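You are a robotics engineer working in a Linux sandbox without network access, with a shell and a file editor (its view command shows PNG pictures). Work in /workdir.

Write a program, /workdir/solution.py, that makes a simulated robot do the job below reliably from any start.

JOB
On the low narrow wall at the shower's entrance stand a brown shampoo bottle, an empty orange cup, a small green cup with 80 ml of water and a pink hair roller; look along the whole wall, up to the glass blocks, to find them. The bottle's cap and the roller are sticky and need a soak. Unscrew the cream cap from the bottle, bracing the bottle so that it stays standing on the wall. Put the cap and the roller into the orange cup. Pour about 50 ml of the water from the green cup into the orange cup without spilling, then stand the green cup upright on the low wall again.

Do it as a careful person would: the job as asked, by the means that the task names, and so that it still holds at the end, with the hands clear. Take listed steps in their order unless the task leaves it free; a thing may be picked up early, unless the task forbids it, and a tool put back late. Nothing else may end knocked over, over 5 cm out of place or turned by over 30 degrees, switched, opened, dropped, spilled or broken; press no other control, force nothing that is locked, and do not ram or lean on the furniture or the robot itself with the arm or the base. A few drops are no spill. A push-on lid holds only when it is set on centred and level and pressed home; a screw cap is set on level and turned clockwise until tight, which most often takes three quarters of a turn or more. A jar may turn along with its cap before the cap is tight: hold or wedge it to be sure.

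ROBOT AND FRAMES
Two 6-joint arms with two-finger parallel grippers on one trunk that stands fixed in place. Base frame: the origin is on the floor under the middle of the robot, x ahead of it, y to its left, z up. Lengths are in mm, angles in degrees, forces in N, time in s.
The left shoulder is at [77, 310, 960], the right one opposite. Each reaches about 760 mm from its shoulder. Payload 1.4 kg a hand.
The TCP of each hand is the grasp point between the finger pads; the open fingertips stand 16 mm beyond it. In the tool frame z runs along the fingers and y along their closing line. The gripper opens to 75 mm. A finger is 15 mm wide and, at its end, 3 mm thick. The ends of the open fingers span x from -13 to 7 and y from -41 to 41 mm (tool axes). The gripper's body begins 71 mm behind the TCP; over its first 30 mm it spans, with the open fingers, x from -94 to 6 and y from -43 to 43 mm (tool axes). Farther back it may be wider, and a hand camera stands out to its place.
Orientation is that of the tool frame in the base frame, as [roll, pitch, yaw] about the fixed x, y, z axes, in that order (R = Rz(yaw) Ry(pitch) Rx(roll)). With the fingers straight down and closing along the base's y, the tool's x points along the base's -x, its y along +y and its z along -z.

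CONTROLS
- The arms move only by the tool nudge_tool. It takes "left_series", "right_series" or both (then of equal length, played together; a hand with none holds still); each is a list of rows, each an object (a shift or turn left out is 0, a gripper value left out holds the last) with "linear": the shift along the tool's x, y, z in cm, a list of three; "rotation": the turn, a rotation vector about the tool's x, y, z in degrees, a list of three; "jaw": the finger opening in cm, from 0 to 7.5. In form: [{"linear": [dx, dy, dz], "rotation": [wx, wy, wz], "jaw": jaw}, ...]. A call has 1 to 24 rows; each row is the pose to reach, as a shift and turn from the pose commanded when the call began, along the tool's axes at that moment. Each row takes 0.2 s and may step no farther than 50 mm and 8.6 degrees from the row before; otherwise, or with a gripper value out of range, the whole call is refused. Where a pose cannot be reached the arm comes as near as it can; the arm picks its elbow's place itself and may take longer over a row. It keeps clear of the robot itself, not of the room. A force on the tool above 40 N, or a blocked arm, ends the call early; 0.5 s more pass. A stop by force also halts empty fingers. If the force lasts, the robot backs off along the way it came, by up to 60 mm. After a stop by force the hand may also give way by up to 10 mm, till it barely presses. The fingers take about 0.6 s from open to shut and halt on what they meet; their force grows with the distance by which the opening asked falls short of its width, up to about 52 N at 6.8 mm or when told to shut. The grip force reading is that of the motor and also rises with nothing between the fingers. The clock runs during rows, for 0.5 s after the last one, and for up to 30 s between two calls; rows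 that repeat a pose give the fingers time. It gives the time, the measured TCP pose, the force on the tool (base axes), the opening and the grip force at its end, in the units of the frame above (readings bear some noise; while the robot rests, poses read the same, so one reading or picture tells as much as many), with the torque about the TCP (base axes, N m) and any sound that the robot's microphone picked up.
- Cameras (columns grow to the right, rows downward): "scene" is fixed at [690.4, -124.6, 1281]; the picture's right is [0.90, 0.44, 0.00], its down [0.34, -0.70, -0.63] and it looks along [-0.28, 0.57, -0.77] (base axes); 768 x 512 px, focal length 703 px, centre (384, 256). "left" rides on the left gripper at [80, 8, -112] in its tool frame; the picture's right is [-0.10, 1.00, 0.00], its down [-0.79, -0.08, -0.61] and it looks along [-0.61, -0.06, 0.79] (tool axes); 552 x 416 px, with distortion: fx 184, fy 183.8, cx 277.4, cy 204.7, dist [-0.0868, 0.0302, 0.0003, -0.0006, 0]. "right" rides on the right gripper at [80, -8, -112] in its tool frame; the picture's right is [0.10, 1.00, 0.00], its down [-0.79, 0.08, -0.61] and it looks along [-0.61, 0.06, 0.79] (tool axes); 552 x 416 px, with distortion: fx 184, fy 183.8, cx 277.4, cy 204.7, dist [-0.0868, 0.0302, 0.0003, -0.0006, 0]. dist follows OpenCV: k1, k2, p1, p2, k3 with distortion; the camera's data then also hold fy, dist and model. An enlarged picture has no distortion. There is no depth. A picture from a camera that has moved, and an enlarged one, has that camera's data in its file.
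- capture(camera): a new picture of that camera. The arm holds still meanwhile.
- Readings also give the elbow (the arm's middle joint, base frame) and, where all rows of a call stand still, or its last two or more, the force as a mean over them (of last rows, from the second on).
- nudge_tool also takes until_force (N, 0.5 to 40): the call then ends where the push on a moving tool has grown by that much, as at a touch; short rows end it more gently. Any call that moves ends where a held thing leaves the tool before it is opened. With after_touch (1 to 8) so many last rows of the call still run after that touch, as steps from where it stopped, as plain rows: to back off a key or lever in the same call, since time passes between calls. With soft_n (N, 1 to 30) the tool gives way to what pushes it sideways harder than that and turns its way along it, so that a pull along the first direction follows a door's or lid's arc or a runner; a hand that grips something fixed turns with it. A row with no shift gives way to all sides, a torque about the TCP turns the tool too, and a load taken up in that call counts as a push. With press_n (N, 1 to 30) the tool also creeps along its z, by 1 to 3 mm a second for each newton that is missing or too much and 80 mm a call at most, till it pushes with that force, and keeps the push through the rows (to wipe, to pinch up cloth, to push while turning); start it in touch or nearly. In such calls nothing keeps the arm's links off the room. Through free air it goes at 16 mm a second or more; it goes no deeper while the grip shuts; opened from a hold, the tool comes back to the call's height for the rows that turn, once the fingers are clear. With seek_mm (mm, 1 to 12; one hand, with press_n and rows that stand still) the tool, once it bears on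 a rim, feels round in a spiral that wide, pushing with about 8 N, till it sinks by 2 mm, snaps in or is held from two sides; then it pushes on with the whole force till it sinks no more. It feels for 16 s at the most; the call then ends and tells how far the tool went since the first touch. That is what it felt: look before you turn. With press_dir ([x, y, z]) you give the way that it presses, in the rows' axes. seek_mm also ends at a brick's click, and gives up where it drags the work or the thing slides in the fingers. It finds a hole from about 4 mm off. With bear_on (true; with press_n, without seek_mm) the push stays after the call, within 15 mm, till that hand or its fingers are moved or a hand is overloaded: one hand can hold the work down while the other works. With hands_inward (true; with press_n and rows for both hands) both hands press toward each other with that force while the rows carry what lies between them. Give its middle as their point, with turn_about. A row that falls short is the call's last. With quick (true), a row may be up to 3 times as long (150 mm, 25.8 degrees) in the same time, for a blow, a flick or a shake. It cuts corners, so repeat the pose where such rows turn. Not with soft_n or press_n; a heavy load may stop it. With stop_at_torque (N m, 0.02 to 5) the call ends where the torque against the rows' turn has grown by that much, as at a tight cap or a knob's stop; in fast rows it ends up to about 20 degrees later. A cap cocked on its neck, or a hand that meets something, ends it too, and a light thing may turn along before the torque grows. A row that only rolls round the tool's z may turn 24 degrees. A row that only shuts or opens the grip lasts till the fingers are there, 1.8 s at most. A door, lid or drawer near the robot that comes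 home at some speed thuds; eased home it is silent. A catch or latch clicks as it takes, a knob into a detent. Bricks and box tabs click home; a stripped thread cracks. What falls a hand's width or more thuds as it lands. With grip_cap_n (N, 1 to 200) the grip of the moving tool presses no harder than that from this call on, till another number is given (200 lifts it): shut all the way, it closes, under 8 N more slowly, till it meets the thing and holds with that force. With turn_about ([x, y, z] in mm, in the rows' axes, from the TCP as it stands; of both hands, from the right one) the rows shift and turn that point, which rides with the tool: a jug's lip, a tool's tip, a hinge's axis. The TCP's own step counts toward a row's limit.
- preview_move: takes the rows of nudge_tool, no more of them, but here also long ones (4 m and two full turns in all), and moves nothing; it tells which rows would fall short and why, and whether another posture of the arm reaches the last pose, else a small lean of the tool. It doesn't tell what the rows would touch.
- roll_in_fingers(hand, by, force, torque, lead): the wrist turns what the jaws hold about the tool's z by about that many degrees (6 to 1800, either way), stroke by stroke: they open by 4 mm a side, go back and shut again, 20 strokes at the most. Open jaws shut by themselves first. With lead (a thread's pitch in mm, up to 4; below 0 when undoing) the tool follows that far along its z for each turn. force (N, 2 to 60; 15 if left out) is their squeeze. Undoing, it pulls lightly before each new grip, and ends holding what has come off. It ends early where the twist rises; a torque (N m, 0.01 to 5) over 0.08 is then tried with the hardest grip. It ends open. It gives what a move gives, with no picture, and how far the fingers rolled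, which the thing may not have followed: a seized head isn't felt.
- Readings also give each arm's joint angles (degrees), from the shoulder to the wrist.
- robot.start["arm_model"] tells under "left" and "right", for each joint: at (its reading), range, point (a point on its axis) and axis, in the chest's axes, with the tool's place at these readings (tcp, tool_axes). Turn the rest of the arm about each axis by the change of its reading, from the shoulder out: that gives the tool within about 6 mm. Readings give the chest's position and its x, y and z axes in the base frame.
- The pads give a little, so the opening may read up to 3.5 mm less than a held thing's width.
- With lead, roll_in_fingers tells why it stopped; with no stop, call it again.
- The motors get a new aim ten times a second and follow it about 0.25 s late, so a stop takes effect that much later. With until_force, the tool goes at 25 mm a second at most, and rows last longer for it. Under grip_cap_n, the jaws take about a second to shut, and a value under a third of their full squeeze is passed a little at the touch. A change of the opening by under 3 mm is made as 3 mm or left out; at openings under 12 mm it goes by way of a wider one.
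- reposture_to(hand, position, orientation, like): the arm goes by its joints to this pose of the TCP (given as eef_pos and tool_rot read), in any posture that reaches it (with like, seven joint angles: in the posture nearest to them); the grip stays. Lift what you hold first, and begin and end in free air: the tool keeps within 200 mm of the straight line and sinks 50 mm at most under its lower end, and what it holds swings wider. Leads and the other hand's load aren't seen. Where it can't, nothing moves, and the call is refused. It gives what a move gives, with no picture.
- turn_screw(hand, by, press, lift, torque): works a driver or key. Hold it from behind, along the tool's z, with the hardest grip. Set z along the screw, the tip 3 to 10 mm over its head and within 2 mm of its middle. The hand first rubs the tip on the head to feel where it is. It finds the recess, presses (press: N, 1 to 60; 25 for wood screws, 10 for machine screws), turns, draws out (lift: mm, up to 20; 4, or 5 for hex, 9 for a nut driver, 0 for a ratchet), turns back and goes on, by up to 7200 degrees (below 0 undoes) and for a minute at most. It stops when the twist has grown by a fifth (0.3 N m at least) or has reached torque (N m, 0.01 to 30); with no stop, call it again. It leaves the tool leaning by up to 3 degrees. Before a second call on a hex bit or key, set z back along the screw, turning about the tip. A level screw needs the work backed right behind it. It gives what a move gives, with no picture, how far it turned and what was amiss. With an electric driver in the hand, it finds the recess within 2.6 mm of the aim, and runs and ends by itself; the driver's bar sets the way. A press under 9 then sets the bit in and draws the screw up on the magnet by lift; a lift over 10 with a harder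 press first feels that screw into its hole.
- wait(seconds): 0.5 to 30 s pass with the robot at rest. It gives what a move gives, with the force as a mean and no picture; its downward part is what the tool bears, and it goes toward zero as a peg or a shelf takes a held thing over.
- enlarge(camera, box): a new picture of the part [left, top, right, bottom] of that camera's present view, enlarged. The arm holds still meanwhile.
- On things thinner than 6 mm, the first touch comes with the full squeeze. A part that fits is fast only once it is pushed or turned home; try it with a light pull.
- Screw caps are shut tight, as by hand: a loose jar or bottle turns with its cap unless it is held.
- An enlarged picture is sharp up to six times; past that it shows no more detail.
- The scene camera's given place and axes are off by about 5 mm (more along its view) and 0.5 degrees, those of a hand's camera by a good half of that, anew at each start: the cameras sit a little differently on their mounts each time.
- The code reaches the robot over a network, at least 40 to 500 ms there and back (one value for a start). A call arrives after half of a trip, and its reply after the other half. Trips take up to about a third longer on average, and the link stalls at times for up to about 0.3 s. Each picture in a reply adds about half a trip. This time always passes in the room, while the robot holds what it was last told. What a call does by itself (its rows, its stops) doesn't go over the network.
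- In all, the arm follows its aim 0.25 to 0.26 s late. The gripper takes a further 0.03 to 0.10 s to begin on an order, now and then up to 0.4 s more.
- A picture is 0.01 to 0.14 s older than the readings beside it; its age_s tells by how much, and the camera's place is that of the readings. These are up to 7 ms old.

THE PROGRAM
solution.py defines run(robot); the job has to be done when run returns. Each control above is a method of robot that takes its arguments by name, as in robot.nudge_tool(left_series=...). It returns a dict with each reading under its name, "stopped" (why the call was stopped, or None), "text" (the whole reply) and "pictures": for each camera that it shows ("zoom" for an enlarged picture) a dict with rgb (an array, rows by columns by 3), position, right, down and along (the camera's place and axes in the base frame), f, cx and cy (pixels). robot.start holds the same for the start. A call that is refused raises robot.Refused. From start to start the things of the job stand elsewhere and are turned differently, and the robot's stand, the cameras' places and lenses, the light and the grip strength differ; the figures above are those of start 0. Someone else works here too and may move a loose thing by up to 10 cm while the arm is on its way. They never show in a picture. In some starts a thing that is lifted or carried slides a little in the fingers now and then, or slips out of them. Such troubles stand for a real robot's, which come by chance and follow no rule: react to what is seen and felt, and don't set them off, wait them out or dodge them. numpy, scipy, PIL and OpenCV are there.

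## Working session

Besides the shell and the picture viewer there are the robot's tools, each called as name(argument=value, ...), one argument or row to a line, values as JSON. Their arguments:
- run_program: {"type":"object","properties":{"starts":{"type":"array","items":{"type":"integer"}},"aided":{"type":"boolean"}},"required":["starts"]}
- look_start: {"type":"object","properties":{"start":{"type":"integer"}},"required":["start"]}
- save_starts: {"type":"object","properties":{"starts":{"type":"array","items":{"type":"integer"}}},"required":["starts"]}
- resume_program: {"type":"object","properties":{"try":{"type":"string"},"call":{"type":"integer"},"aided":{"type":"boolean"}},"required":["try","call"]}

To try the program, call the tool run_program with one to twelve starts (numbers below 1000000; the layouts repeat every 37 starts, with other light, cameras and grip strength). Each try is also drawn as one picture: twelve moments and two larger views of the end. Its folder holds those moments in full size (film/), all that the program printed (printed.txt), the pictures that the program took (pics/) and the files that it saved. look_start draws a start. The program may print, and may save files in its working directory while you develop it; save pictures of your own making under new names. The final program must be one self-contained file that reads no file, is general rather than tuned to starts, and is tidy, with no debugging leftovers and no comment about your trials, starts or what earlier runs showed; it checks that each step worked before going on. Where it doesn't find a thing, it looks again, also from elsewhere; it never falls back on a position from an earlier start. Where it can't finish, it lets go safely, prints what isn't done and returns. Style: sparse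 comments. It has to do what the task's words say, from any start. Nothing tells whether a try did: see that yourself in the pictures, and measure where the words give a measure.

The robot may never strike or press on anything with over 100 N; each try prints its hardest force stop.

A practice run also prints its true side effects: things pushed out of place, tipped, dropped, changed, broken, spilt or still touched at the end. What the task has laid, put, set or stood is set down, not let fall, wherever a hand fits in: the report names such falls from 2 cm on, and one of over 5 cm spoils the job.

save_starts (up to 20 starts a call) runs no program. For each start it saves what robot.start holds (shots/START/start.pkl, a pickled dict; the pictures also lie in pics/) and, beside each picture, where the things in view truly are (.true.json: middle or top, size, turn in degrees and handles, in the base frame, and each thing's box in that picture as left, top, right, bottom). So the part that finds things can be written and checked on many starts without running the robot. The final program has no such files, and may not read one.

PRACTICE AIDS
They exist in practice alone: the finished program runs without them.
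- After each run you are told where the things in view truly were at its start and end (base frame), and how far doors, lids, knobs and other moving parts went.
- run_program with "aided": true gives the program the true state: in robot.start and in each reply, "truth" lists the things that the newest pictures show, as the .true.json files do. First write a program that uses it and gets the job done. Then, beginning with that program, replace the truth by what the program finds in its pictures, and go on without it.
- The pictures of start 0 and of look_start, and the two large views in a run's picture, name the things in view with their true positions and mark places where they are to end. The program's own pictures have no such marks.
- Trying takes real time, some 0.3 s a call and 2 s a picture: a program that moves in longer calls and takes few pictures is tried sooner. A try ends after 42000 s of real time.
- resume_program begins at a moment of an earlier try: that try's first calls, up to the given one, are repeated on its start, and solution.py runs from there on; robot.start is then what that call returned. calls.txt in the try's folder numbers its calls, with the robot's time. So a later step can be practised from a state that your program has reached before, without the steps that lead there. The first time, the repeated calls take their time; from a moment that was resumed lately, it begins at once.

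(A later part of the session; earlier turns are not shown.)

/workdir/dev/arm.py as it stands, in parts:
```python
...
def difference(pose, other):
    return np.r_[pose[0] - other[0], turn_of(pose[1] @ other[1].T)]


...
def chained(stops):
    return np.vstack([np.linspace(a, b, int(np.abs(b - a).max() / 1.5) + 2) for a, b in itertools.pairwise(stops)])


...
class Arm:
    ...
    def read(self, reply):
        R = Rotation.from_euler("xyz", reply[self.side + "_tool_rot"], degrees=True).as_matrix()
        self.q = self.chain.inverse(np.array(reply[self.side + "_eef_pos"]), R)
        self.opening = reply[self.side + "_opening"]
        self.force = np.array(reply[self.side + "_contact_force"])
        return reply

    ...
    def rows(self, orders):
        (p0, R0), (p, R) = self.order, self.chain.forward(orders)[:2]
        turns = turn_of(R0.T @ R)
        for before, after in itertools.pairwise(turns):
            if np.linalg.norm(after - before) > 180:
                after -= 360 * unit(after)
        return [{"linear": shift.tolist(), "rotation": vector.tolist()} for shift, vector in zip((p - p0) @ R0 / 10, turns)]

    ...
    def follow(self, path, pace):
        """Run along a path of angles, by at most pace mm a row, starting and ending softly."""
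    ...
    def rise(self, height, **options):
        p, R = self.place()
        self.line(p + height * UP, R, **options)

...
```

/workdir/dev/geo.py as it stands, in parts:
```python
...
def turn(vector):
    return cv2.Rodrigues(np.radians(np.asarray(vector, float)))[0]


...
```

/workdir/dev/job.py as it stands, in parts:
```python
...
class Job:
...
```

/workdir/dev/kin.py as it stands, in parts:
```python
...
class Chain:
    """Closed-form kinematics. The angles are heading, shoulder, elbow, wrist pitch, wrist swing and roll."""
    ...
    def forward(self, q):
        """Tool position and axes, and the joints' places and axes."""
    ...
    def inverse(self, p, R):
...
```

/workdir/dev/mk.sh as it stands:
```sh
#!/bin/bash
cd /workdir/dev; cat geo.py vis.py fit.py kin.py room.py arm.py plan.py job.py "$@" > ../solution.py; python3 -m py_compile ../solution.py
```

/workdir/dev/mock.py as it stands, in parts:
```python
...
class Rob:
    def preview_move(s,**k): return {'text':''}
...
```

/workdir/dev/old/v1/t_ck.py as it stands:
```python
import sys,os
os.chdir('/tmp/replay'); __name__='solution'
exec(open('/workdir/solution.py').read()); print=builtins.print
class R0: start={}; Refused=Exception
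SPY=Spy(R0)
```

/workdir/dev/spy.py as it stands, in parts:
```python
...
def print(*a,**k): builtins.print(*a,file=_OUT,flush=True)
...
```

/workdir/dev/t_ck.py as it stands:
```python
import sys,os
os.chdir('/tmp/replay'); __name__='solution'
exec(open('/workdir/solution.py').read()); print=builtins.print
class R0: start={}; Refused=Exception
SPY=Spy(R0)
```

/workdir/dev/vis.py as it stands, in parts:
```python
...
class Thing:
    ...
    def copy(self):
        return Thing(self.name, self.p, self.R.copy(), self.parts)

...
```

```bash
cd /workdir/runs; for d in 038_start0 038_start7 038_start18; do echo $d; grep -E "travel" $d/trace.txt | head -24 | cut -c1-150; done; sed -n '/^\[4[6-9][0-9] /,/^\[52/p' 038_start0/trace.txt | cut -c1-200
```

```text
038_start0
[7 10s cpu0.0] r travel q [-14.   9. 103.  67.   0.  50.] err [-0.02, 0.09, -0.49, -0.11, 0.08, -0.17]
[11 13s cpu0.0] l travel q [ 33.  12. 115.  56.  -2.  51.] err [0.08, -0.02, -0.14, 0.16, 0.11, -0.11]
[16 30s cpu0.1] r travel q [ 62.  61.  81.  15.  -0. -49.] err [0.24, 0.03, -0.25, 0.07, -0.19, 0.33]
[21 39s cpu0.0] r travel q [54. 76. 50. 33. -5. 64.] err [0.05, 0.23, -0.6, 0.51, -0.2, 0.41]
[27 53s cpu0.5] r travel q [-16.   6. 105.  68.  -0.  49.] err [-0.03, -0.61, 0.42, -0.26, -0.4, -0.0]
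[29 58s cpu0.0] l travel q [-17.  39. 134.  -9. -11.  24.] err [-0.08, 0.29, 0.11, -0.06, 0.16, -0.11]
[34 68s cpu0.0] l travel q [ -6.  47. 101.  35.  -2. -83.] err [-0.0, -0.19, -0.01, 0.42, -0.04, -0.25]
[39 80s cpu0.0] l travel q [  5.  68.  75.  40.  -2. -97.] err [-0.03, 0.01, 0.25, 0.19, -0.06, 0.07]
[43 84s cpu0.0] l travel q [  5.  90.  60.  34.  -2. -97.] err [-0.03, -0.16, 0.11, -0.3, 0.04, -0.06]
[92 148s cpu0.1] l travel q [-28.  51. 118.  15.  -2.  91.] err [-0.04, -0.3, -0.02, 0.22, -0.01, 0.27]
[96 152s cpu0.0] l travel q [-28.  72. 108.   3.  -2.  91.] err [-0.03, 0.24, -0.36, -0.04, -0.04, 0.09]
[102 162s cpu0.0] l travel q [  5.   8. 104.  71.  -2.  53.] err [0.03, -0.4, 0.46, -0.16, 0.02, -0.13]
[106 174s cpu0.0] l travel q [-10.  62.  87.  33.  -2. -12.] err [0.13, -0.24, 0.02, -0.21, -0.28, -0.06]
[110 178s cpu0.0] l travel q [-11.  78.  79.  26.  -2. -12.] err [-0.02, 0.43, -0.57, 0.09, 0.08, -0.02]
[152 227s cpu0.0] l travel q [  9.  73.  75. -11.  22. -22.] err [-0.03, 0.35, -0.25, 0.75, -0.09, -0.1]
[156 229s cpu0.0] l travel q [  9.  76.  74. -12.  22. -22.] err [-0.1, 0.04, -0.49, 0.15, 0.06, -0.12]
[190 273s cpu0.0] l travel q [12. 12. 99. 72. -2.  0.] err [0.3, -0.32, -0.0, 0.13, 0.34, 0.15]
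[195 286s cpu0.0] l travel q [  9.  72.  77. -12.  22. -22.] err [0.13, -0.26, 0.1, 0.46, -0.12, -0.42]
[199 289s cpu0.0] l travel q [  9.  74.  76. -14.  22. -23.] err [-0.16, 0.05, 0.29, -0.5, 0.37, 0.19]
[248 360s cpu0.0] l travel q [ 17. -12. 145.  21.   3.  51.] err [0.7, -0.58, -0.21, -0.06, -0.48, 0.77]
[253 376s cpu0.1] r travel q [54. 76. 63. -4.  5. -9.] err [0.08, 0.18, -0.46, 0.15, 0.06, -0.01]
[257 379s cpu0.0] r travel q [54. 88. 53. -6.  5. -9.] err [-0.11, -0.17, 0.14, 0.14, -0.1, 0.18]
[284 415s cpu0.0] l travel q [ -1.  77.  55.  61.  -6. -23.] err [0.05, -0.01, 0.44, -0.02, -0.1, 0.12]
[288 417s cpu0.0] l travel q [ -2.  76.  57.  60.  -6. -23.] err [0.09, 0.64, -1.23, 0.6, 0.14, -0.03]
038_start7
[7 11s cpu0.0] r travel q [-15.  10. 102.  72.  -2.  53.] err [0.05, -0.11, 0.01, 0.14, -0.22, 0.33]
[14 37s cpu5.0] l travel q [-20. -31. 122.  60.   8.  48.] err [0.01, -0.44, -0.15, -0.09, 0.24, 0.19]
[19 51s cpu0.0] r travel q [ 34.  26. 146.  -8.   6. -71.] err [-0.21, 0.28, 0.08, 0.05, 0.24, -0.25]
[24 60s cpu0.0] r travel q [45. 61. 84. 20.  9. 20.] err [0.15, 0.02, -0.28, 0.39, 0.05, -0.17]
[29 69s cpu0.0] r travel q [-7. 13. 98. 73. -2.  1.] err [0.02, -0.42, 0.15, 0.1, 0.08, -0.36]
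[31 74s cpu0.0] l travel q [-24.  41. 112.  28.   1.   9.] err [-0.05, 0.04, 0.18, 0.04, 0.19, 0.2]
[36 84s cpu0.0] l travel q [-25.  35. 151. -21.  15. -91.] err [-0.29, -0.05, -0.02, -0.09, 0.2, -0.58]
[43 112s cpu0.1] l travel q [-41.  51. 113.  17.   0.  61.] err [-0.05, 0.14, -0.25, 0.33, -0.15, -0.19]
[47 116s cpu0.0] l travel q [-41.  69. 105.   6.   1.  60.] err [0.19, 0.03, 0.04, -0.17, -0.36, 0.1]
[85 169s cpu0.0] l travel q [-19.  51. 109.  20.   1.   2.] err [-0.0, -0.66, 0.59, -0.06, 0.14, -0.36]
[89 174s cpu0.0] l travel q [-19.  78.  96.   7.   1.   2.] err [-0.05, 0.27, -0.27, 0.05, 0.29, -0.19]
[131 244s cpu0.0] l travel q [ -8.  55. 105.  30.   5.  23.] err [0.04, -0.05, -0.24, 0.3, -0.35, 0.09]
[135 246s cpu0.0] l travel q [ -9.  55. 106.  29.   5.  22.] err [0.06, 0.1, 0.01, -0.02, 0.09, -0.03]
[179 311s cpu0.0] l travel q [-17. -29. 124.  57.   6.  50.] err [-0.08, -0.76, 0.36, -0.21, 0.08, 0.2]
[183 322s cpu0.0] r travel q [ 57.  60. 109. -34.   4.  -5.] err [-0.07, -0.1, 0.33, 0.16, 0.17, -0.09]
[187 326s cpu0.0] r travel q [ 57.  75. 101. -40.   4.  -5.] err [0.2, 0.22, -0.08, -0.18, -0.31, 0.03]
[207 359s cpu0.0] l travel q [-10.  59.  92.  46. -11. -37.] err [0.11, 0.02, -0.01, -0.26, 0.0, -0.14]
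[211 362s cpu0.0] l travel q [-11.  64.  91.  43. -12. -37.] err [-0.01, 0.1, 0.12, -0.45, 0.15, -0.33]
[314 558s cpu0.0] l travel q [ -7.  32. 109.  49. -21. -65.] err [0.25, -0.02, 0.49, -0.48, -0.03, 0.3]
[322 578s cpu0.0] r travel q [-7. 13. 98. 73. -2.  2.] err [0.07, -0.62, 0.17, 0.3, -0.23, 0.21]
[325 583s cpu0.0] l travel q [-30.  84.  71.  33. -18. -67.] err [0.23, -0.11, 0.22, 0.07, -0.14, -0.04]
[345 608s cpu0.0] l travel q [-25.  83.  70.  33.  -9. -63.] err [0.18, -0.2, -0.57, 0.05, -0.13, -0.15]
[351 618s cpu0.0] l travel q [-24.  70.  75.  56.   2.   3.] err [0.26, -0.17, 0.04, -0.37, 0.08, -0.14]
[355 622s cpu0.0] l travel q [-25.  78.  70.  53.   1.   2.] err [0.21, 0.14, -0.26, 0.6, -0.03, 0.15]
038_start18
[10 14s cpu0.0] r travel q [ -8. -16. 112.  55.   0.   3.] err [-0.44, -0.35, -0.08, -0.22, 0.03, -0.02]
[14 20s cpu0.0] l travel q [-20.  -2.  98.  82.  -1.  -2.] err [-0.1, -0.36, -0.08, 0.27, -0.27, -0.28]
[18 28s cpu0.0] r travel q [ 28.  26. 144.  12.   2. -57.] err [0.03, 0.4, 0.62, -0.99, 0.36, -0.34]
[24 41s cpu0.1] r travel q [ 17.  34. 127.  20.   2.  84.] err [0.2, 0.24, 0.05, -0.21, 0.08, 0.38]
[28 47s cpu0.0] r travel q [-18. -20. 117.  55.   5.  55.] err [-0.07, -0.23, -0.1, 0.02, 0.27, -0.02]
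[31 57s cpu0.1] l travel q [-37.  58.  77.  29. -16.  -1.] err [-0.03, 0.04, 0.2, -0.33, -0.21, -0.08]
[36 65s cpu0.0] l travel q [-43.  72.  47.  58.  -1. -87.] err [-0.08, -0.04, -0.02, 0.15, 0.07, 0.05]
[41 76s cpu0.0] l travel q [-44.  73.  60.  41.  29. -85.] err [-0.02, 0.44, -0.47, 0.45, -0.05, -0.33]
[45 78s cpu0.0] l travel q [-44.  73.  60.  41.  29. -85.] err [0.14, 0.39, 0.43, -0.19, -0.03, 0.32]
[87 134s cpu0.0] l travel q [-51.  58. 116. -37.  26. -30.] err [0.02, -0.11, 0.24, -0.58, -0.04, 0.12]
[91 138s cpu0.0] l travel q [-51.  80. 102. -46.  26. -30.] err [-0.36, 0.22, -0.11, -0.02, 0.18, -0.44]
[112 169s cpu0.0] r travel q [32. 53. 52. 66. -1. 14.] err [0.06, 0.22, -0.48, 0.42, -0.14, 0.01]
[116 175s cpu0.4] r travel q [34. 69. 68. 35. -1. 15.] err [0.04, -0.23, 0.4, -0.31, -0.11, -0.07]
[164 279s cpu0.5] r travel q [ 35.  57.  48.  74.  11. -93.] err [0.02, -0.52, 0.06, 0.14, 0.02, -0.31]
[172 299s cpu1.7] l travel q [-19.  -4.  99.  83.  -1.  -1.] err [-0.14, -0.36, 0.16, 0.24, 0.18, -0.21]
[176 307s cpu0.0] r travel q [ 27.  68. 119.  -4.  14. -91.] err [-0.06, 0.15, 0.37, -0.17, 0.04, 0.32]
[195 329s cpu0.0] r travel q [ 50.  63. 122.  -4.   5. -78.] err [-0.13, -0.04, 0.38, -0.57, 0.11, -0.03]
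[201 341s cpu0.0] r travel q [ 41.  61.  91.  11. -22.  53.] err [0.06, 0.06, 0.06, 0.08, -0.01, 0.15]
[205 344s cpu0.0] r travel q [ 40.  69.  87.   7. -22.  53.] err [-0.07, -0.28, 0.27, -0.21, 0.25, 0.03]
[249 405s cpu0.0] r travel q [ 18.  39. 156. -27.  10. -28.] err [-0.26, -0.58, 0.34, -0.34, 0.06, -0.15]
[253 409s cpu0.0] r travel q [ 19.  76. 141. -49.  10. -28.] err [0.2, 0.13, 0.23, -0.3, -0.11, 0.27]
[273 433s cpu0.0] r travel q [ 27.  57. 127. -14.   9. -30.] err [-0.05, 0.08, -0.1, 0.21, 0.04, -0.08]
[289 454s cpu0.0] r travel q [ 41.  61. 101.  17.   3. -37.] err [0.03, -0.22, 0.46, -0.13, -0.04, -0.12]
[294 462s cpu0.0] r travel q [-17.   6. 105.  70.   1. -50.] err [-0.08, -0.31, -0.36, 0.36, -0.09, -0.13]
[460 705s cpu0.0] l line [368.8 142.4 502. ] miss [ 1.  -0.5  0.6 -0.   0.  -0.1] F [-0.4  0.4  0.1]
[461 708s cpu0.0] l jaw (0, 15) 36.3
[463 710s cpu0.0] l line [370.3 141.7 508.5] miss [-1.2  0.2  0.5 -0.1 -0.1 -0.1] F [ 1.6 -1.  -3.9]
[464 710s] l look held 0.02/1 [17.   0.  60.2] [-15.9   0.2 -55. ] g0.00/0 o0.97/91 b0.00/0 vague 1.3 jump [-0.   0.1 -0.2  0.1 -0.  -0. ] things 0.0 0.5 0.0
CK 464 after pick
[464 710s cpu1.5]  pick roller l37/230/74 roller[365, 148, 476] y22 t0
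[465 710s cpu0.1]  survey unseen  moved 
[467 715s cpu0.3] l travel q [-15.  64.  99.  25. -18. 104.] err [0.39, 2.22, -4.12, 2.97, 0.47, 0.43]
[468 715s cpu0.2]  survey unseen  moved 
[469 715s] l look held 0.88/42 [17.3  0.1 61.1] [-15.8   0.8 -55.1] g0.00/0 o1.00/60 b0.00/0 vague 1.6 jump [ 0.3  0.1 -0.1 -0.  -0.   0. ] things 0.0 1.0 0.0
[474 722s cpu0.0] l line [418.3 186.3 614.6] miss [-0.9 -0.9 -0.4  0.  -0.1 -0.1] F [0.  0.4 0.8]
[475 722s] l look held 0.94/44 [17.2  0.2 61.1] [-15.9   0.7 -55.1] g0.00/0 o1.00/62 b0.00/0 vague 1.5 jump [-0.2  0.2 -0.1  0.   0.1  0. ] things 0.0 0.1 0.0
[479 728s cpu0.0] l line [418.3 186.2 572.3] miss [ 0.2  0.6 -0.4  0.1 -0.1  0.1] F [ 0.5  0.6 -1.7]
[480 728s] l look held 0.43/20 [17.2  0.2 61.1] [-15.9   0.7 -55.1] g0.00/0 o1.00/68 b0.00/0 vague 1.4 jump [-0.2  0.3  0.2  0.1  0.1  0.1] things 0.0 0.5 0.0
[484 734s cpu0.0] l line [418.2 185.7 530. ] miss [-0.4  0.1 -0.6  0.   0.1 -0.1] F [ 1.2 -0.1 -2.6]
[485 736s cpu0.0] l jaw (42.1,) 41.4
[486 739s cpu0.0] l line [417.6 185.7 614. ] miss [7.6 1.9 4.2 0.1 0.3 0.3] F [ 2.4 -1.1 -3.3]
CK 486 after put_in
[488 742s cpu0.0] l travel q [-34.  65. 113.   6.  -5. 104.] err [1.07, -3.43, 3.62, -0.99, -1.51, 0.79]
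[489 742s] l look g0.00/0 o0.00/0 b0.00/0 vague 2.4 jump [-0.  -0.5 -0.1 -0.2  0.  -0.1] things 0.0 0.0 0.0
[493 751s cpu0.0] l travel q [ 33.  12. 115.  56.  -2.  52.] err [-2.04, 3.96, -4.34, 0.33, 2.33, -2.5]
[493 751s cpu0.6]  in_cup roller False roller[271, 487, 848] y129 t18
Trouble: the roller does not show in the orange cup
[495 753s cpu0.2]  survey unseen {'orange'} moved 
[496 753s cpu0.2]  survey unseen {'orange'} moved 
[498 758s cpu0.0] l travel q [  6.  47. 100.  16.  -2.  -0.] err [1.58, -3.45, 2.84, 1.55, -0.93, 1.15]
[499 758s] l look g0.86/36 o0.00/0 b0.68/27 vague 2.2 jump [-0.9  0.   0.3  0.2  0.3 -0. ] things 0.9 0.0 0.0
[501 763s cpu0.0] l travel q [  2.  48. 110.  11. -17.  45.] err [0.22, -0.73, 1.81, -0.65, -0.65, -0.09]
[502 763s] l look g0.70/32 o0.00/0 b0.81/88 vague 1.6 jump [-0.6  0.6  1.6  0.1 -0.   0.1] things 0.6 0.0 0.4
[505 771s cpu0.0] l travel q [ 15.  55.  85.  23.  -4. -46.] err [-0.18, 3.08, -2.6, 0.54, 0.48, -0.23]
[506 771s] l look g1.00/39 o0.00/0 b0.00/0 vague 2.1 jump [ 0.7 -1.  -0.9 -0.1 -0.1 -0.2] things 1.3 0.0 0.0
[509 780s cpu0.0] l travel q [-32.  30. 137.  -1.   8.  17.] err [1.85, -6.13, 2.68, 1.15, -2.07, 1.68]
[510 780s] l look g0.97/39 o0.04/2 b0.79/69 vague 1.9 jump [-1.   0.6 -0.1 -0.2  0.2  0.2] things 2.1 0.0 2.9
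  !! 512 nudge_tool None ['heard: thud, thud']
[512 786s cpu1.9]  recover green[518, 295, 470] y142 t0 orange[112, 703, 31] y-175 t86 bottle[648, 447, 521] y-46 t0
[514 790s cpu0.0] l travel q [  2.  62. 101.  20.  -0. -80.] err [0.99, -5.24, 5.6, -0.55, -1.13, 0.51]
[515 790s] l look g0.98/42 o0.00/0 b0.97/36 vague 1.9 jump [ 1.4  0.2  0.5 -0.1 -0.2 -0.1] things 0.7 0.0 0.3
Trouble: something holds the left arm back
[520 798s cpu0.2]  survey unseen {'orange'} moved 
```

```bash
cd /workdir/runs; grep -E "travel|!!|Trouble" 038_start0/trace.txt | sed -n '18,52p' | cut -c1-170; cat > /tmp/a.py <<'E'
import pickle,numpy as np
start,log=pickle.load(open('/workdir/runs/038_start0/log.pkl','rb'))
t=0
for i,(n,kw,o) in enumerate(log):
    if 425<=i+1<=470 and n=='nudge_tool':
        s=[k for k in kw if 'series' in k][0]
        print(i+1,s,len(kw[s]),{k:v for k,v in kw.items() if k!=s},'dt %.2f'%(o['t']-t), 'extra %.2f'%(o['t']-t-0.2*len(kw[s])), [l for l in o['text'].split('\n') if ':' not in l[:28] or 'note' in l.lower()])
    t=o.get('t',t)
print(log[466][2]['text'])
E
python3 /tmp/a.py | cut -c1-400
```

```text
  !! 182 nudge_tool stopped in row 2 (left hand): the held thing left the tool; the commanded pose is now the measured one []
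Trouble: the left arm was stopped: stopped in row 2 (left hand): the held thing left the tool; the commanded pose is now the measured one
[190 273s cpu0.0] l travel q [12. 12. 99. 72. -2.  0.] err [0.3, -0.32, -0.0, 0.13, 0.34, 0.15]
[195 286s cpu0.0] l travel q [  9.  72.  77. -12.  22. -22.] err [0.13, -0.26, 0.1, 0.46, -0.12, -0.42]
[199 289s cpu0.0] l travel q [  9.  74.  76. -14.  22. -23.] err [-0.16, 0.05, 0.29, -0.5, 0.37, 0.19]
[248 360s cpu0.0] l travel q [ 17. -12. 145.  21.   3.  51.] err [0.7, -0.58, -0.21, -0.06, -0.48, 0.77]
[253 376s cpu0.1] r travel q [54. 76. 63. -4.  5. -9.] err [0.08, 0.18, -0.46, 0.15, 0.06, -0.01]
[257 379s cpu0.0] r travel q [54. 88. 53. -6.  5. -9.] err [-0.11, -0.17, 0.14, 0.14, -0.1, 0.18]
[284 415s cpu0.0] l travel q [ -1.  77.  55.  61.  -6. -23.] err [0.05, -0.01, 0.44, -0.02, -0.1, 0.12]
[288 417s cpu0.0] l travel q [ -2.  76.  57.  60.  -6. -23.] err [0.09, 0.64, -1.23, 0.6, 0.14, -0.03]
[345 534s cpu0.0] l travel q [   4.   49.  102.   24.  -15. -107.] err [-0.08, -0.14, 0.02, -0.36, -0.07, -0.2]
[354 558s cpu1.0] r travel q [ -8.   9. 101.  68.   0.  -5.] err [0.02, 0.18, -0.33, 0.09, -0.1, 0.13]
[358 568s cpu0.0] l travel q [-20.  84.  67.  42.   1.  18.] err [0.13, 0.21, -0.46, 0.14, -0.02, 0.23]
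[373 585s cpu0.0] l travel q [-22.  80.  57.  44.  -3.  17.] err [0.06, 0.23, 0.47, 0.04, -0.07, 0.09]
[378 593s cpu0.1] l travel q [  5.  54. 140. -57. -26.  21.] err [-0.15, -0.44, 0.02, 0.03, -0.04, -0.13]
[382 596s cpu0.0] l travel q [  5.  70. 133. -65. -26.  21.] err [0.21, -0.02, 0.19, 0.14, -0.04, 0.29]
  !! 425 nudge_tool None ['left hand out of reach, approached as far as the arm can: row 1 (row 1: the arm is stretched; short by 0.0 mm and 3.0 degrees)']
[434 678s cpu0.1] l travel q [-22.  50. 110.  28. -18. 107.] err [0.76, -2.74, 0.95, 1.95, -0.39, 2.02]
[438 682s cpu0.0] l travel q [-22.  74. 100.  15. -18. 107.] err [-1.0, -3.03, 3.87, -2.37, -0.33, -0.45]
[467 715s cpu0.3] l travel q [-15.  64.  99.  25. -18. 104.] err [0.39, 2.22, -4.12, 2.97, 0.47, 0.43]
[488 742s cpu0.0] l travel q [-34.  65. 113.   6.  -5. 104.] err [1.07, -3.43, 3.62, -0.99, -1.51, 0.79]
[493 751s cpu0.0] l travel q [ 33.  12. 115.  56.  -2.  52.] err [-2.04, 3.96, -4.34, 0.33, 2.33, -2.5]
Trouble: the roller does not show in the orange cup
[498 758s cpu0.0] l travel q [  6.  47. 100.  16.  -2.  -0.] err [1.58, -3.45, 2.84, 1.55, -0.93, 1.15]
[501 763s cpu0.0] l travel q [  2.  48. 110.  11. -17.  45.] err [0.22, -0.73, 1.81, -0.65, -0.65, -0.09]
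[505 771s cpu0.0] l travel q [ 15.  55.  85.  23.  -4. -46.] err [-0.18, 3.08, -2.6, 0.54, 0.48, -0.23]
[509 780s cpu0.0] l travel q [-32.  30. 137.  -1.   8.  17.] err [1.85, -6.13, 2.68, 1.15, -2.07, 1.68]
  !! 512 nudge_tool None ['heard: thud, thud']
[514 790s cpu0.0] l travel q [  2.  62. 101.  20.  -0. -80.] err [0.99, -5.24, 5.6, -0.55, -1.13, 0.51]
Trouble: something holds the left arm back
[522 800s cpu0.0] l travel q [ 19.   8. 104.  71.  -2. -53.] err [0.57, -0.26, -0.15, -0.32, 0.04, 0.73]
[525 806s cpu0.0] l travel q [  6.  47. 101.  16.  -2.  -0.] err [0.77, -5.8, 4.88, 1.06, -1.47, 0.55]
[528 810s cpu0.0] l travel q [  2.  48. 110.  11. -17.  45.] err [-0.04, -0.87, 2.05, 0.1, -0.27, 0.76]
[532 819s cpu0.0] l travel q [ 15.  55.  85.  22.  -4. -46.] err [-0.27, 2.93, -2.48, 0.25, 0.25, -0.17]
[536 827s cpu0.0] l travel q [-32.  30. 137.  -1.   9.  17.] err [1.58, -6.02, 2.47, 1.43, -1.47, 1.61]
425 left_series 3 {'grip_cap_n': 200} dt 2.30 extra 1.70 ['left hand out of reach, approached as far as the arm can: row 1 (row 1: the arm is stretched; short by 0.0 mm and 3.0 degrees)', "left joints allow a turn about the tool's z of: [40.0, -90.0]"]
427 left_series 11 {} dt 3.00 extra 0.80 ["left joints allow a turn about the tool's z of: [150.0, -90.0]"]
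430 left_series 3 {'grip_cap_n': 200} dt 2.30 extra 1.70 ["left joints allow a turn about the tool's z of: [150.0, -90.0]"]
432 left_series 19 {} dt 4.70 extra 0.90 ["left joints allow a turn about the tool's z of: [100.0, -130.0]"]
433 left_series 19 {} dt 4.40 extra 0.60 ["left joints allow a turn about the tool's z of: [50.0, -180.0]"]
434 left_series 19 {} dt 4.50 extra 0.70 ["left joints allow a turn about the tool's z of: [0.0, -240.0]"]
438 left_series 14 {} dt 4.40 extra 1.60 ["left joints allow a turn about the tool's z of: [10.0, -230.0]"]
440 left_series 5 {} dt 2.00 extra 1.00 ["left joints allow a turn about the tool's z of: [10.0, -230.0]"]
441 left_series 2 {} dt 1.10 extra 0.70 ["left joints allow a turn about the tool's z of: [10.0, -230.0]"]
442 left_series 2 {} dt 1.00 extra 0.60 ["left joints allow a turn about the tool's z of: [10.0, -230.0]"]
444 left_series 7 {} dt 2.50 extra 1.10 ["left joints allow a turn about the tool's z of: [10.0, -230.0]"]
445 left_series 2 {} dt 1.00 extra 0.60 ["left joints allow a turn about the tool's z of: [10.0, -230.0]"]
446 left_series 2 {} dt 1.00 extra 0.60 ["left joints allow a turn about the tool's z of: [10.0, -230.0]"]
447 left_series 2 {} dt 1.10 extra 0.70 ["left joints allow a turn about the tool's z of: [10.0, -230.0]"]
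448 left_series 2 {} dt 1.00 extra 0.60 ["left joints allow a turn about the tool's z of: [10.0, -230.0]"]
450 left_series 6 {} dt 2.30 extra 1.10 ["left joints allow a turn about the tool's z of: [10.0, -230.0]"]
451 left_series 2 {} dt 1.00 extra 0.60 ["left joints allow a turn about the tool's z of: [10.0, -230.0]"]
452 left_series 2 {} dt 1.00 extra 0.60 ["left joints allow a turn about the tool's z of: [10.0, -230.0]"]
453 left_series 2 {} dt 1.10 extra 0.70 ["left joints allow a turn about the tool's z of: [10.0, -230.0]"]
454 left_series 2 {} dt 1.00 extra 0.60 ["left joints allow a turn about the tool's z of: [10.0, -230.0]"]
456 left_series 3 {} dt 1.70 extra 1.10 ["left joints allow a turn about the tool's z of: [10.0, -230.0]"]
457 left_series 2 {} dt 1.10 extra 0.70 ["left joints allow a turn about the tool's z of: [10.0, -230.0]"]
458 left_series 2 {} dt 1.00 extra 0.60 ["left joints allow a turn about the tool's z of: [10.0, -230.0]"]
459 left_series 2 {} dt 1.20 extra 0.80 ["left joints allow a turn about the tool's z of: [10.0, -230.0]"]
460 left_series 2 {} dt 1.10 extra 0.70 ["left joints allow a turn about the tool's z of: [10.0, -230.0]"]
461 left_series 3 {'grip_cap_n': 15} dt 2.70 extra 2.10 ["left joints allow a turn about the tool's z of: [10.0, -230.0]"]
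462 left_series 5 {} dt 1.60 extra 0.60 ["left joints allow a turn about the tool's z of: [10.0, -230.0]"]
463 left_series 2 {} dt 1.00 extra 0.60 ["left joints allow a turn about the tool's z of: [10.0, -230.0]"]
467 left_series 14 {} dt 4.90 extra 2.10 ["left joints allow a turn about the tool's z of: [10.0, -230.0]"]
470 left_series 4 {} dt 2.10 extra 1.30 ["left joints allow a turn about the tool's z of: [10.0, -230.0]"]
t: 715.4
left_eef_pos: [418.2, 197.9, 608.2]
left_tool_rot: [-175.6, 19.1, 63.1]
left_contact_force: [-2.7, -0.4, 1.9]
left_ft_torque: [0.01, 0.04, 0.06]
left_opening: 36.3
left_grasp_force: 11.5
left_joint angles: [14.4, 66.6, 0.0, 94.4, 27.7, 72.4, -104.6]
left_elbow: [314.0, 235.0, 1064.9]
right_eef_pos: [336.6, -341.1, 951.5]
right_tool_rot: [-179.7, 2.0, 176.5]
right_contact_force: [-0.5, -0.3, 0.8]
right_ft_torque: [-0.01, 0.01, 0.04]
right_opening: 61.6
right_grasp_force: 0.1
right_joint angles: [-7.7, 9.7, 0.0, 100.2, 68.1, 90.2, -4.2]
right_elbow: [124.0, -308.8, 1220.0]
left joints allow a turn about the tool's z of: [10.0, -230.0]
chest position: [0.1, -0.0, 960.0]
chest axes: [[1.0, 0.0, 0.0], [0.0, 1.0, 0.0], [0.0, 0.0, 1.0]]
```

```bash
cd /workdir/runs; sed -n '/^\[41[0-9] /,/^\[43[0-9]/p' 038_start0/trace.txt | cut -c1-200; cat > /tmp/a.py <<'E'
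import pickle,numpy as np
start,log=pickle.load(open('/workdir/runs/038_start0/log.pkl','rb'))
print(start['arm_model']['left']['range'])
t=0
for i,(n,kw,o) in enumerate(log):
    if 410<=i+1<=428 and n=='nudge_tool':
        print(i+1,o['left_joint angles'],o['left_eef_pos'],o['left_tool_rot'],o['left_contact_force'],o['left_elbow'])
E
python3 /tmp/a.py | cut -c1-400; grep -l reposture /workdir/dev/*.py /workdir/dev/old/*/*.py; grep -c "out of reach" */trace.txt | grep -v ":0"
```

```text
[414 645s cpu0.0] l line [652.5 436.6 582.2] miss [-1.4 -0.5 -1.8 -0.1  0.2  0.1] F [-4.3 -0.2 -1.7]
[415 645s] l look held 0.73/66 [104.3  -0.9  89.4] [-45.   -0.1 -35.5] r0.00/0 g0.00/0 o0.00/0 vague 2.2 jump [ 0.1  0.   0.  -0.  -0.1  0.1] things 0.0 0.0 0.0
[418 649s cpu0.0] l line [652.5 437.1 583.2] miss [ 0.2 -0.6  0.6 -0.   0.1 -0.2] F [-1.6 -0.9 -1.2]
[423 655s cpu0.0] l line [652.5 437.1 579.2] miss [-2.1  0.9 -1.7 -0.1  0.2  0.2] F [-2.2  0.1 -1. ]
[424 656s cpu0.0] l line [652.5 437.1 575.2] miss [ 2.1  1.1  2.9  0.2 -0.1  0.1] F [-7.5 -0.9  3. ]
  !! 425 nudge_tool None ['left hand out of reach, approached as far as the arm can: row 1 (row 1: the arm is stretched; short by 0.0 mm and 3.0 degrees)']
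[425 659s cpu0.0] l jaw (75,) 75.0
[428 662s] l look r0.00/0 g0.00/0 o0.00/0 b0.96/106 vague 1.5 jump [ 1.2 -0.2 -0.8 -0.1  0.  -0. ] things 0.0 0.0 0.0 3.5
CK 429 after set_down
[429 662s cpu0.7]  set_down roller[365, 149, 470] y23 t0 green[518, 295, 470] y142 t0 orange[411, 188, 488] y-45 t0 bottle[648, 447, 521] y-46 t0
[430 664s cpu0.0] l jaw (58,) 58.1
[[-148.0, 173.0], [-88.0, 118.0], [0.0, 0.0], [2.0, 175.0], [-88.0, 88.0], [2.0, 178.0], [-118.0, 118.0]]
410 [-8.6, 97.8, 0.0, 44.4, -5.2, 117.2, 26.5] [652.3, 448.6, 571.6] [-179.5, 49.4, -133.8] [-6.0, -1.4, 2.9] [338.1, 341.9, 924.0]
411 [-8.4, 97.7, 0.0, 44.4, -5.7, 117.1, 26.2] [654.9, 446.8, 573.2] [-179.3, 49.8, -134.1] [-0.9, 0.6, -3.5] [338.9, 340.8, 925.0]
412 [-8.3, 97.6, 0.0, 44.8, -5.5, 116.9, 26.3] [653.2, 445.5, 572.3] [-179.4, 49.4, -134.3] [5.3, 0.9, -6.0] [338.9, 340.8, 925.0]
413 [-8.1, 97.7, 0.0, 44.5, -5.2, 117.3, 26.3] [653.3, 444.4, 572.2] [-179.9, 49.5, -134.6] [2.7, 0.5, -5.5] [338.9, 340.1, 925.0]
414 [-8.4, 97.7, 0.0, 44.6, -5.3, 117.0, 26.5] [652.7, 446.1, 571.7] [-179.4, 49.3, -134.1] [-4.3, -0.2, -1.7] [339.0, 341.0, 925.1]
416 [-8.4, 97.5, 0.0, 44.3, -5.0, 116.8, 26.3] [654.4, 446.4, 574.2] [-179.3, 49.3, -134.2] [4.8, -0.1, -6.3] [339.0, 341.0, 925.1]
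417 [-8.6, 97.2, 0.0, 44.6, -5.1, 116.6, 26.3] [655.5, 447.9, 576.8] [-179.0, 49.5, -133.9] [7.9, 0.4, -7.7] [339.1, 341.8, 927.0]
418 [-8.6, 97.3, 0.0, 44.4, -4.5, 116.7, 26.3] [653.7, 448.1, 575.2] [-179.5, 49.0, -134.3] [-1.6, -0.9, -1.2] [339.1, 341.8, 927.0]
419 [-8.7, 98.4, 0.0, 42.0, -3.0, 116.7, 26.5] [655.6, 449.0, 574.1] [-179.5, 48.9, -134.0] [-13.6, -0.7, 6.3] [337.9, 342.9, 921.9]
420 [-8.7, 98.7, 0.0, 42.2, -4.1, 116.7, 26.2] [656.5, 449.6, 572.9] [-179.2, 49.5, -133.9] [-4.5, -1.0, 1.8] [338.1, 343.0, 920.3]
421 [-8.8, 98.3, 0.0, 44.1, -5.2, 116.5, 26.3] [651.3, 448.8, 568.2] [-179.2, 49.0, -134.0] [2.8, -0.5, -4.5] [338.1, 342.9, 922.0]
422 [-8.6, 98.4, 0.0, 43.7, -4.7, 116.7, 26.3] [651.8, 447.0, 568.5] [-179.6, 49.0, -134.4] [-0.8, -0.2, -0.8] [337.8, 342.1, 921.9]
423 [-8.8, 98.4, 0.0, 43.4, -4.5, 116.7, 26.4] [651.6, 448.9, 568.9] [-179.5, 48.9, -134.0] [-2.2, 0.1, -1.0] [338.1, 343.0, 921.0]
424 [-8.5, 99.6, 0.0, 40.9, -3.6, 116.9, 26.2] [656.2, 447.9, 569.5] [-179.5, 49.4, -134.3] [-7.5, -0.9, 3.0] [337.1, 342.1, 916.0]
425 [-8.7, 99.3, 0.0, 41.6, -3.2, 116.8, 26.2] [652.5, 448.1, 567.3] [179.9, 48.7, -134.6] [-0.4, 0.8, -1.3] [336.9, 341.9, 917.1]
427 [-5.9, 84.5, 0.0, 63.4, -8.1, 118.4, 28.8] [633.4, 420.0, 608.7] [179.4, 47.8, -135.0] [10.1, 1.8, -6.5] [340.9, 329.1, 984.9]
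/workdir/dev/e1.py
/workdir/dev/e2.py
/workdir/dev/e3.py
/workdir/dev/e5.py
/workdir/dev/e9.py
/workdir/dev/old/v1/e1.py
/workdir/dev/old/v1/e2.py
/workdir/dev/old/v1/e3.py
/workdir/dev/old/v1/e5.py
/workdir/dev/old/v1/e9.py
015_start16/trace.txt:1
015_start3/trace.txt:1
020_start16/trace.txt:1
021_start16/trace.txt:1
023_start16/trace.txt:1
029_start16/trace.txt:1
031_start3/trace.txt:1
031_start7/trace.txt:2
033_start3/trace.txt:1
034_start3/trace.txt:1
038_start0/trace.txt:1
```

```bash
cd /workdir/dev; cat > e17.py <<'E'

@spied
def run(robot):
    job = Job(robot); arm = job.left; P = builtins.print
    P('crook', arm.chain.crook, arm.chain.low, arm.chain.high)
    arm.rise(80)
    A = arm.q.copy(); B = A + [-25, 10, -25, 10, 10, 30]
    def there_and_back(tag):
        for goal in B, A:
            arm.droop = np.zeros(6); arm.follow(chained([arm.q, goal]), 28); P(tag, np.round(arm.q - goal, 2).tolist(), np.round(arm.chain.inverse(*arm.order) - arm.q, 2).tolist())
    there_and_back('good')
    arm.order = arm.order[0] + [3, 2, -4], turn([2, 2, 1]) @ arm.order[1]
    there_and_back('bad')
    p, R = arm.chain.forward(arm.q)[:2]
    r0 = robot.wait(seconds=0.5)
    r = robot.reposture_to(hand='left', position=p.tolist(), orientation=Rotation.from_matrix(R).as_euler('xyz', degrees=True).tolist(), like=r0['left_joint angles'])
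    q0 = arm.q.copy(); arm.read(r); arm.order = p, R
    P(r['t'] - r0['t'], r['text'][:200], arm.q - q0)
    there_and_back('anchored')
    for base in [5, 99, 0, -4, 27, -26], [5, 60, 0, 30, 0, 0], [-20, 80, 0, 60, -20, 40]:
        for e in 16, 13, 11, 9, 7, 5, 2:
            q = np.array(base, float); q[2] = arm.chain.crook + e
            t = robot.preview_move(left_series=arm.rows(np.linspace(arm.q, q, 8)[1:]))['text']
            P(base, e, t[:150].replace('\n', ' '))
E
./mk.sh spy.py e17.py; grep -n "reposture" e9.py | head -3
```

```text
8:        o=robot.reposture_to(hand=a.side,position=list(map(float,p)),orientation=rpy(R))
```

run_program(
  starts=[0],
  aided=true,
)

```text
start 0: the program ran to its end; ended at 33 s after 30 calls; force stops 0; side effects: none; picture: runs/039_start0/film.png
truly, at the start (base frame, mm): shampoo bottle middle [654.0, 463.0, 521.0], turned -44.0 degrees; shampoo bottle cap middle [654.0, 463.0, 615.0], turned -44.0 degrees; rinsing cup middle [426.0, 214.0, 488.0], turned -45.0 degrees; heated roller middle [363.0, 179.0, 470.0], turned 24.0 degrees; dosing cup middle [513.0, 286.0, 470.0], turned 142.0 degrees; shower ledge top [516.0, 304.0, 440.0], turned -45.0 degrees; washing machine soap drawer middle [475.0, -326.0, 770.0], slid to 0.0 (shut 0.0, open 200.0); washing machine program dial middle [283.0, -389.0, 776.0], turned to -0.0 degrees (shut 0.0, open 315.0)
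truly, at the end (base frame, mm): shampoo bottle middle [654.0, 463.0, 521.0], turned -44.0 degrees; shampoo bottle cap middle [654.0, 463.0, 615.0], turned -44.0 degrees; rinsing cup middle [426.0, 214.0, 488.0], turned -45.0 degrees; heated roller middle [363.0, 179.0, 470.0], turned 24.0 degrees; dosing cup middle [513.0, 286.0, 470.0], turned 142.0 degrees; shower ledge top [516.0, 304.0, 440.0], turned -45.0 degrees; washing machine soap drawer middle [475.0, -326.0, 770.0], slid to 0.0 (shut 0.0, open 200.0); washing machine program dial middle [283.0, -389.0, 776.0], turned to -0.0 degrees (shut 0.0, open 315.0)
truly, parts that move: washing machine soap drawer slides from 0 (shut) to 200 (open) mm: 0 at the start, 0 to 0 on the way, 0 at the end; washing machine program dial turns from 0 (shut) to 315 (open) degrees: -0 at the start, -0 to -0 on the way, -0 at the end
6, -2.88, 1.75, -0.31, -0.17, -1.02] [-0.95, 4.29, -2.68, 0.61, 2.7, -1.03]
bad [0.31, 1.8, -1.39, 0.05, -0.16, 1.5] [-0.86, 1.1, -0.68, -0.03, 2.26, -2.54]
0.8000000000000007 t: 21.8
left_eef_pos: [307.0, 474.6, 904.8]
left_tool_rot: [-179.5, -1.5, 179.0]
left_contact_force: [1.0, 0.7, 0.5]
left_ft_torque: [-0.01, 0.04, -0.04]
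left_opening: 75.0
left_grasp_force: 0.0
left_ [-0.   0.1 -0.1  0.1 -0.   0.1]
anchored [0.12, 0.07, 0.31, 0.18, -0.29, -0.06] [-0.32, 0.63, -0.61, 0.12, 0.59, 0.31]
anchored [-0.25, -0.01, -0.37, -0.22, 0.23, 0.26] [0.33, -0.69, 0.36, -0.08, -0.24, -0.45]
[5, 99, 0, -4, 27, -26] 16 every row is in reach
[5, 99, 0, -4, 27, -26] 13 every row is in reach
[5, 99, 0, -4, 27, -26] 11 every row is in reach
[5, 99, 0, -4, 27, -26] 9 every row is in reach
[5, 99, 0, -4, 27, -26] 7 every row is in reach
[5, 99, 0, -4, 27, -26] 5 every row is in reach
[5, 99, 0, -4, 27, -26] 2 every row is in reach
[5, 60, 0, 30, 0, 0] 16 every row is in reach
[5, 60, 0, 30, 0, 0] 13 every row is in reach
[5, 60, 0, 30, 0, 0] 11 every row is in reach
[5, 60, 0, 30, 0, 0] 9 every row is in reach
[5, 60, 0, 30, 0, 0] 7 every row is in reach
[5, 60, 0, 30, 0, 0] 5 every row is in reach
[5, 60, 0, 30, 0, 0] 2 every row is in reach
[-20, 80, 0, 60, -20, 40] 16 left hand would fall short: row 7 (row 7: the arm would meet the other arm; short by 36.0 mm and 4.0 degrees; no clear posture reaches the last pose f
[-20, 80, 0, 60, -20, 40] 13 left hand would fall short: row 7 (row 7: the arm would meet the other arm; short by 34.0 mm and 4.0 degrees; no clear posture reaches the last pose f
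[-20, 80, 0, 60, -20, 40] 11 left hand would fall short: row 7 (row 7: the arm would meet the other arm; short by 32.0 mm and 4.0 degrees; no clear posture reaches the last pose f
[-20, 80, 0, 60, -20, 40] 9 left hand would fall short: row 7 (row 7: the arm would meet the other arm; short by 30.0 mm and 3.0 degrees; no clear posture reaches the last pose f
[-20, 80, 0, 60, -20, 40] 7 left hand would fall short: row 7 (row 7: the arm would meet the other arm; short by 28.0 mm and 3.0 degrees; no clear posture reaches the last pose f
[-20, 80, 0, 60, -20, 40] 5 left hand would fall short: row 7 (row 7: the arm would meet the other arm; short by 25.0 mm and 3.0 degrees; no clear posture reaches the last pose f
[-20, 80, 0, 60, -20, 40] 2 left hand would fall short: row 7 (row 7: the arm would meet the other arm; short by 21.0 mm and 2.0 degrees; no clear posture reaches the last pose f
```

```bash
cd /workdir/dev; cat > /tmp/a.py <<'E'
exec(open('/workdir/dev/t_ck.py').read())
start,log=pickle.load(open('/workdir/runs/038_start0/log.pkl','rb'))
ch=Chain(start['arm_model']['left'],np.array(start['chest position'])); print(ch.crook,ch.low)
pose=lambda o:(np.array(o['left_eef_pos']),Rotation.from_euler('xyz',o['left_tool_rot'],degrees=True).as_matrix())
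p,R=pose(start)
for i,(n,kw,o) in enumerate(log):
    if n=='nudge_tool':
        if 'left_series' in kw:
            r=kw['left_series'][-1]; p,R=p+R@np.array(r.get('linear',[0,0,0]))*10,R@turn(r.get('rotation',[0,0,0]))
        if o['stopped']: p,R=pose(o)
        if 400<i+1<436 and 'left_series' in kw: print(i+1,ch.inverse(p,R),ch.inverse(p,R)-ch.inverse(*pose(o)),difference((p,R),pose(o)))
E
python3 /tmp/a.py
```

```text
13.76853551717005 [-110.   -88.    25.8  -88.   -88.  -118. ]
401 [  0.7  76.  119.9 -61.9 -23.6  17.7] [-0.1 -0.3 -0.4 -1.9 -0.3  0. ] [11.  -1.6  7.2 -0.1 -2.6 -0.4]
402 [  0.4  76.1 120.  -62.6 -23.   17.2] [-0.2 -0.1 -0.4 -2.3 -0.4 -0.4] [11.2 -2.4  7.4 -0.5 -2.7 -0.2]
403 [  0.7  76.3 119.9 -63.  -23.6  17.3] [-0.1  0.1 -0.4 -2.2 -0.6 -0.2] [ 9.4 -2.1  5.8 -0.5 -2.4 -0.4]
405 [  0.4  58.8 130.2 -56.2 -23.3  17.1] [ 0.  -1.4  0.3 -1.8 -0.3 -0.2] [10.8 -0.8 12.7 -0.3 -2.8 -0.1]
406 [  4.3  62.9 116.2 -48.7  -7.3   3.1] [ 0.2 -0.1 -0.5 -1.7  0.3 -0.3] [10.4  2.9  7.3  0.1 -2.3  0.6]
407 [  7.   68.8  94.4 -32.5   9.9 -11. ] [ 0.2 -0.  -0.8 -1.5  0.7 -0.5] [10.4  4.8  8.2  0.4 -2.4  1.1]
408 [  9.3  83.9  54.2  -2.1  26.7 -27.1] [ 0.2  0.1 -1.2 -1.3  1.2 -0.4] [ 9.4  6.6  9.9  1.  -2.5  1.3]
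410 [  8.4  97.6  43.5  -7.4  28.1 -26.3] [-0.2 -0.2 -0.9 -2.2  1.   0.2] [13.5  2.4 13.4  1.3 -3.1  0.3]
411 [  8.   96.2  44.1  -7.7  27.5 -26.1] [-0.3 -1.6 -0.2 -2.1  0.4  0.1] [18.7  0.3 23.2  0.9 -3.7 -0.1]
412 [  7.9  95.9  44.5  -7.1  27.4 -26.6] [-0.4 -1.6 -0.4 -1.5  0.5 -0.3] [18.6 -0.5 23.2  0.7 -3.6  0.1]
413 [  7.9  95.9  43.9  -7.1  28.  -26.6] [-0.3 -1.8 -0.7 -1.8  0.7 -0.3] [21.2  1.8 26.9  0.9 -4.2  0.4]
414 [  8.3  95.7  44.5  -7.7  27.4 -26.6] [-0.1 -1.9 -0.2 -2.3  0.5 -0.1] [21.   2.7 26.7  0.9 -4.4  0.3]
416 [  8.5  95.4  43.7  -6.4  27.1 -26.1] [ 0.1 -2.  -0.8 -1.4  0.4  0.2] [21.3  5.3 29.1  1.  -4.   0.2]
417 [  8.8  95.3  43.7  -6.1  27.1 -26.1] [ 0.2 -1.7 -1.1 -0.9  0.4  0.1] [19.3  6.  26.7  0.9 -3.5  0.3]
418 [  8.9  96.7  43.4  -5.6  27.1 -26.5] [ 0.2 -0.4 -1.1 -1.1  0.5 -0.3] [12.4  5.4 14.1  0.6 -2.7  0.7]
419 [  8.9  97.9  42.1  -5.4  27.7 -26.6] [ 0.2 -0.4 -0.  -2.3  0.9 -0.1] [ 9.1  6.4 10.5  1.  -2.7  0.9]
420 [  8.9  98.   43.1  -6.8  27.2 -26.1] [ 0.2 -0.7  0.9 -2.6  0.4  0.1] [ 6.5  4.5  7.9  0.7 -2.2  0.4]
421 [  8.9  96.6  44.1  -7.1  27.1 -26.6] [ 0.1 -1.6 -0.1 -1.8  0.6 -0.3] [16.5  4.9 22.2  0.8 -3.6  0.7]
422 [  8.5  98.   43.1  -6.3  27.7 -26.6] [-0.  -0.3 -0.8 -1.3  1.  -0.3] [10.7  3.7 11.8  0.9 -2.5  0.9]
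423 [  8.8  98.1  42.4  -5.8  27.7 -26.6] [ 0.1 -0.3 -1.2 -1.2  1.  -0.2] [12.2  5.2 13.5  1.  -2.7  0.9]
424 [  8.4  99.2  40.6  -5.4  27.5 -26.1] [-0.1 -0.2 -0.6 -1.6  0.7  0. ] [10.2  2.6 10.6  0.9 -2.4  0.4]
425 [  8.4  99.2  40.6  -5.4  27.5 -26.1] [-0.2 -0.1 -1.1 -2.2  0.7  0.1] [13.9  2.4 12.8  1.1 -3.2  0.2]
427 [  5.4  82.9  68.2 -15.5  29.7 -29.1] [-0.5 -1.5  4.5 -7.2  1.3 -0.3] [ 3.7 -1.8  7.4  1.2 -4.2  0.5]
430 [  5.4  82.9  68.2 -15.5  29.7 -29.1] [-0.5 -1.4  4.5 -7.4  1.2 -0.2] [ 4.2 -1.7  7.4  1.2 -4.3  0.5]
432 [-3.5 72.1 83.  -3.6 14.5 14.6] [-1.  -0.5  3.8 -6.6  1.5 -0. ] [ 1.5 -4.8 -1.9  1.1 -3.4 -0.3]
433 [-13.1  60.9  98.4   8.3  -0.5  59.5] [-1.4  0.2  3.8 -7.3  1.9 -0.8] [-0.6 -5.  -8.7  1.  -3.6 -0.3]
434 [-23.3  49.  114.8  20.9 -16.3 107. ] [-2.2  1.5  3.4 -8.6  1.7 -2.3] [ -2.7  -6.5 -18.    0.7  -3.5  -0.2]
```

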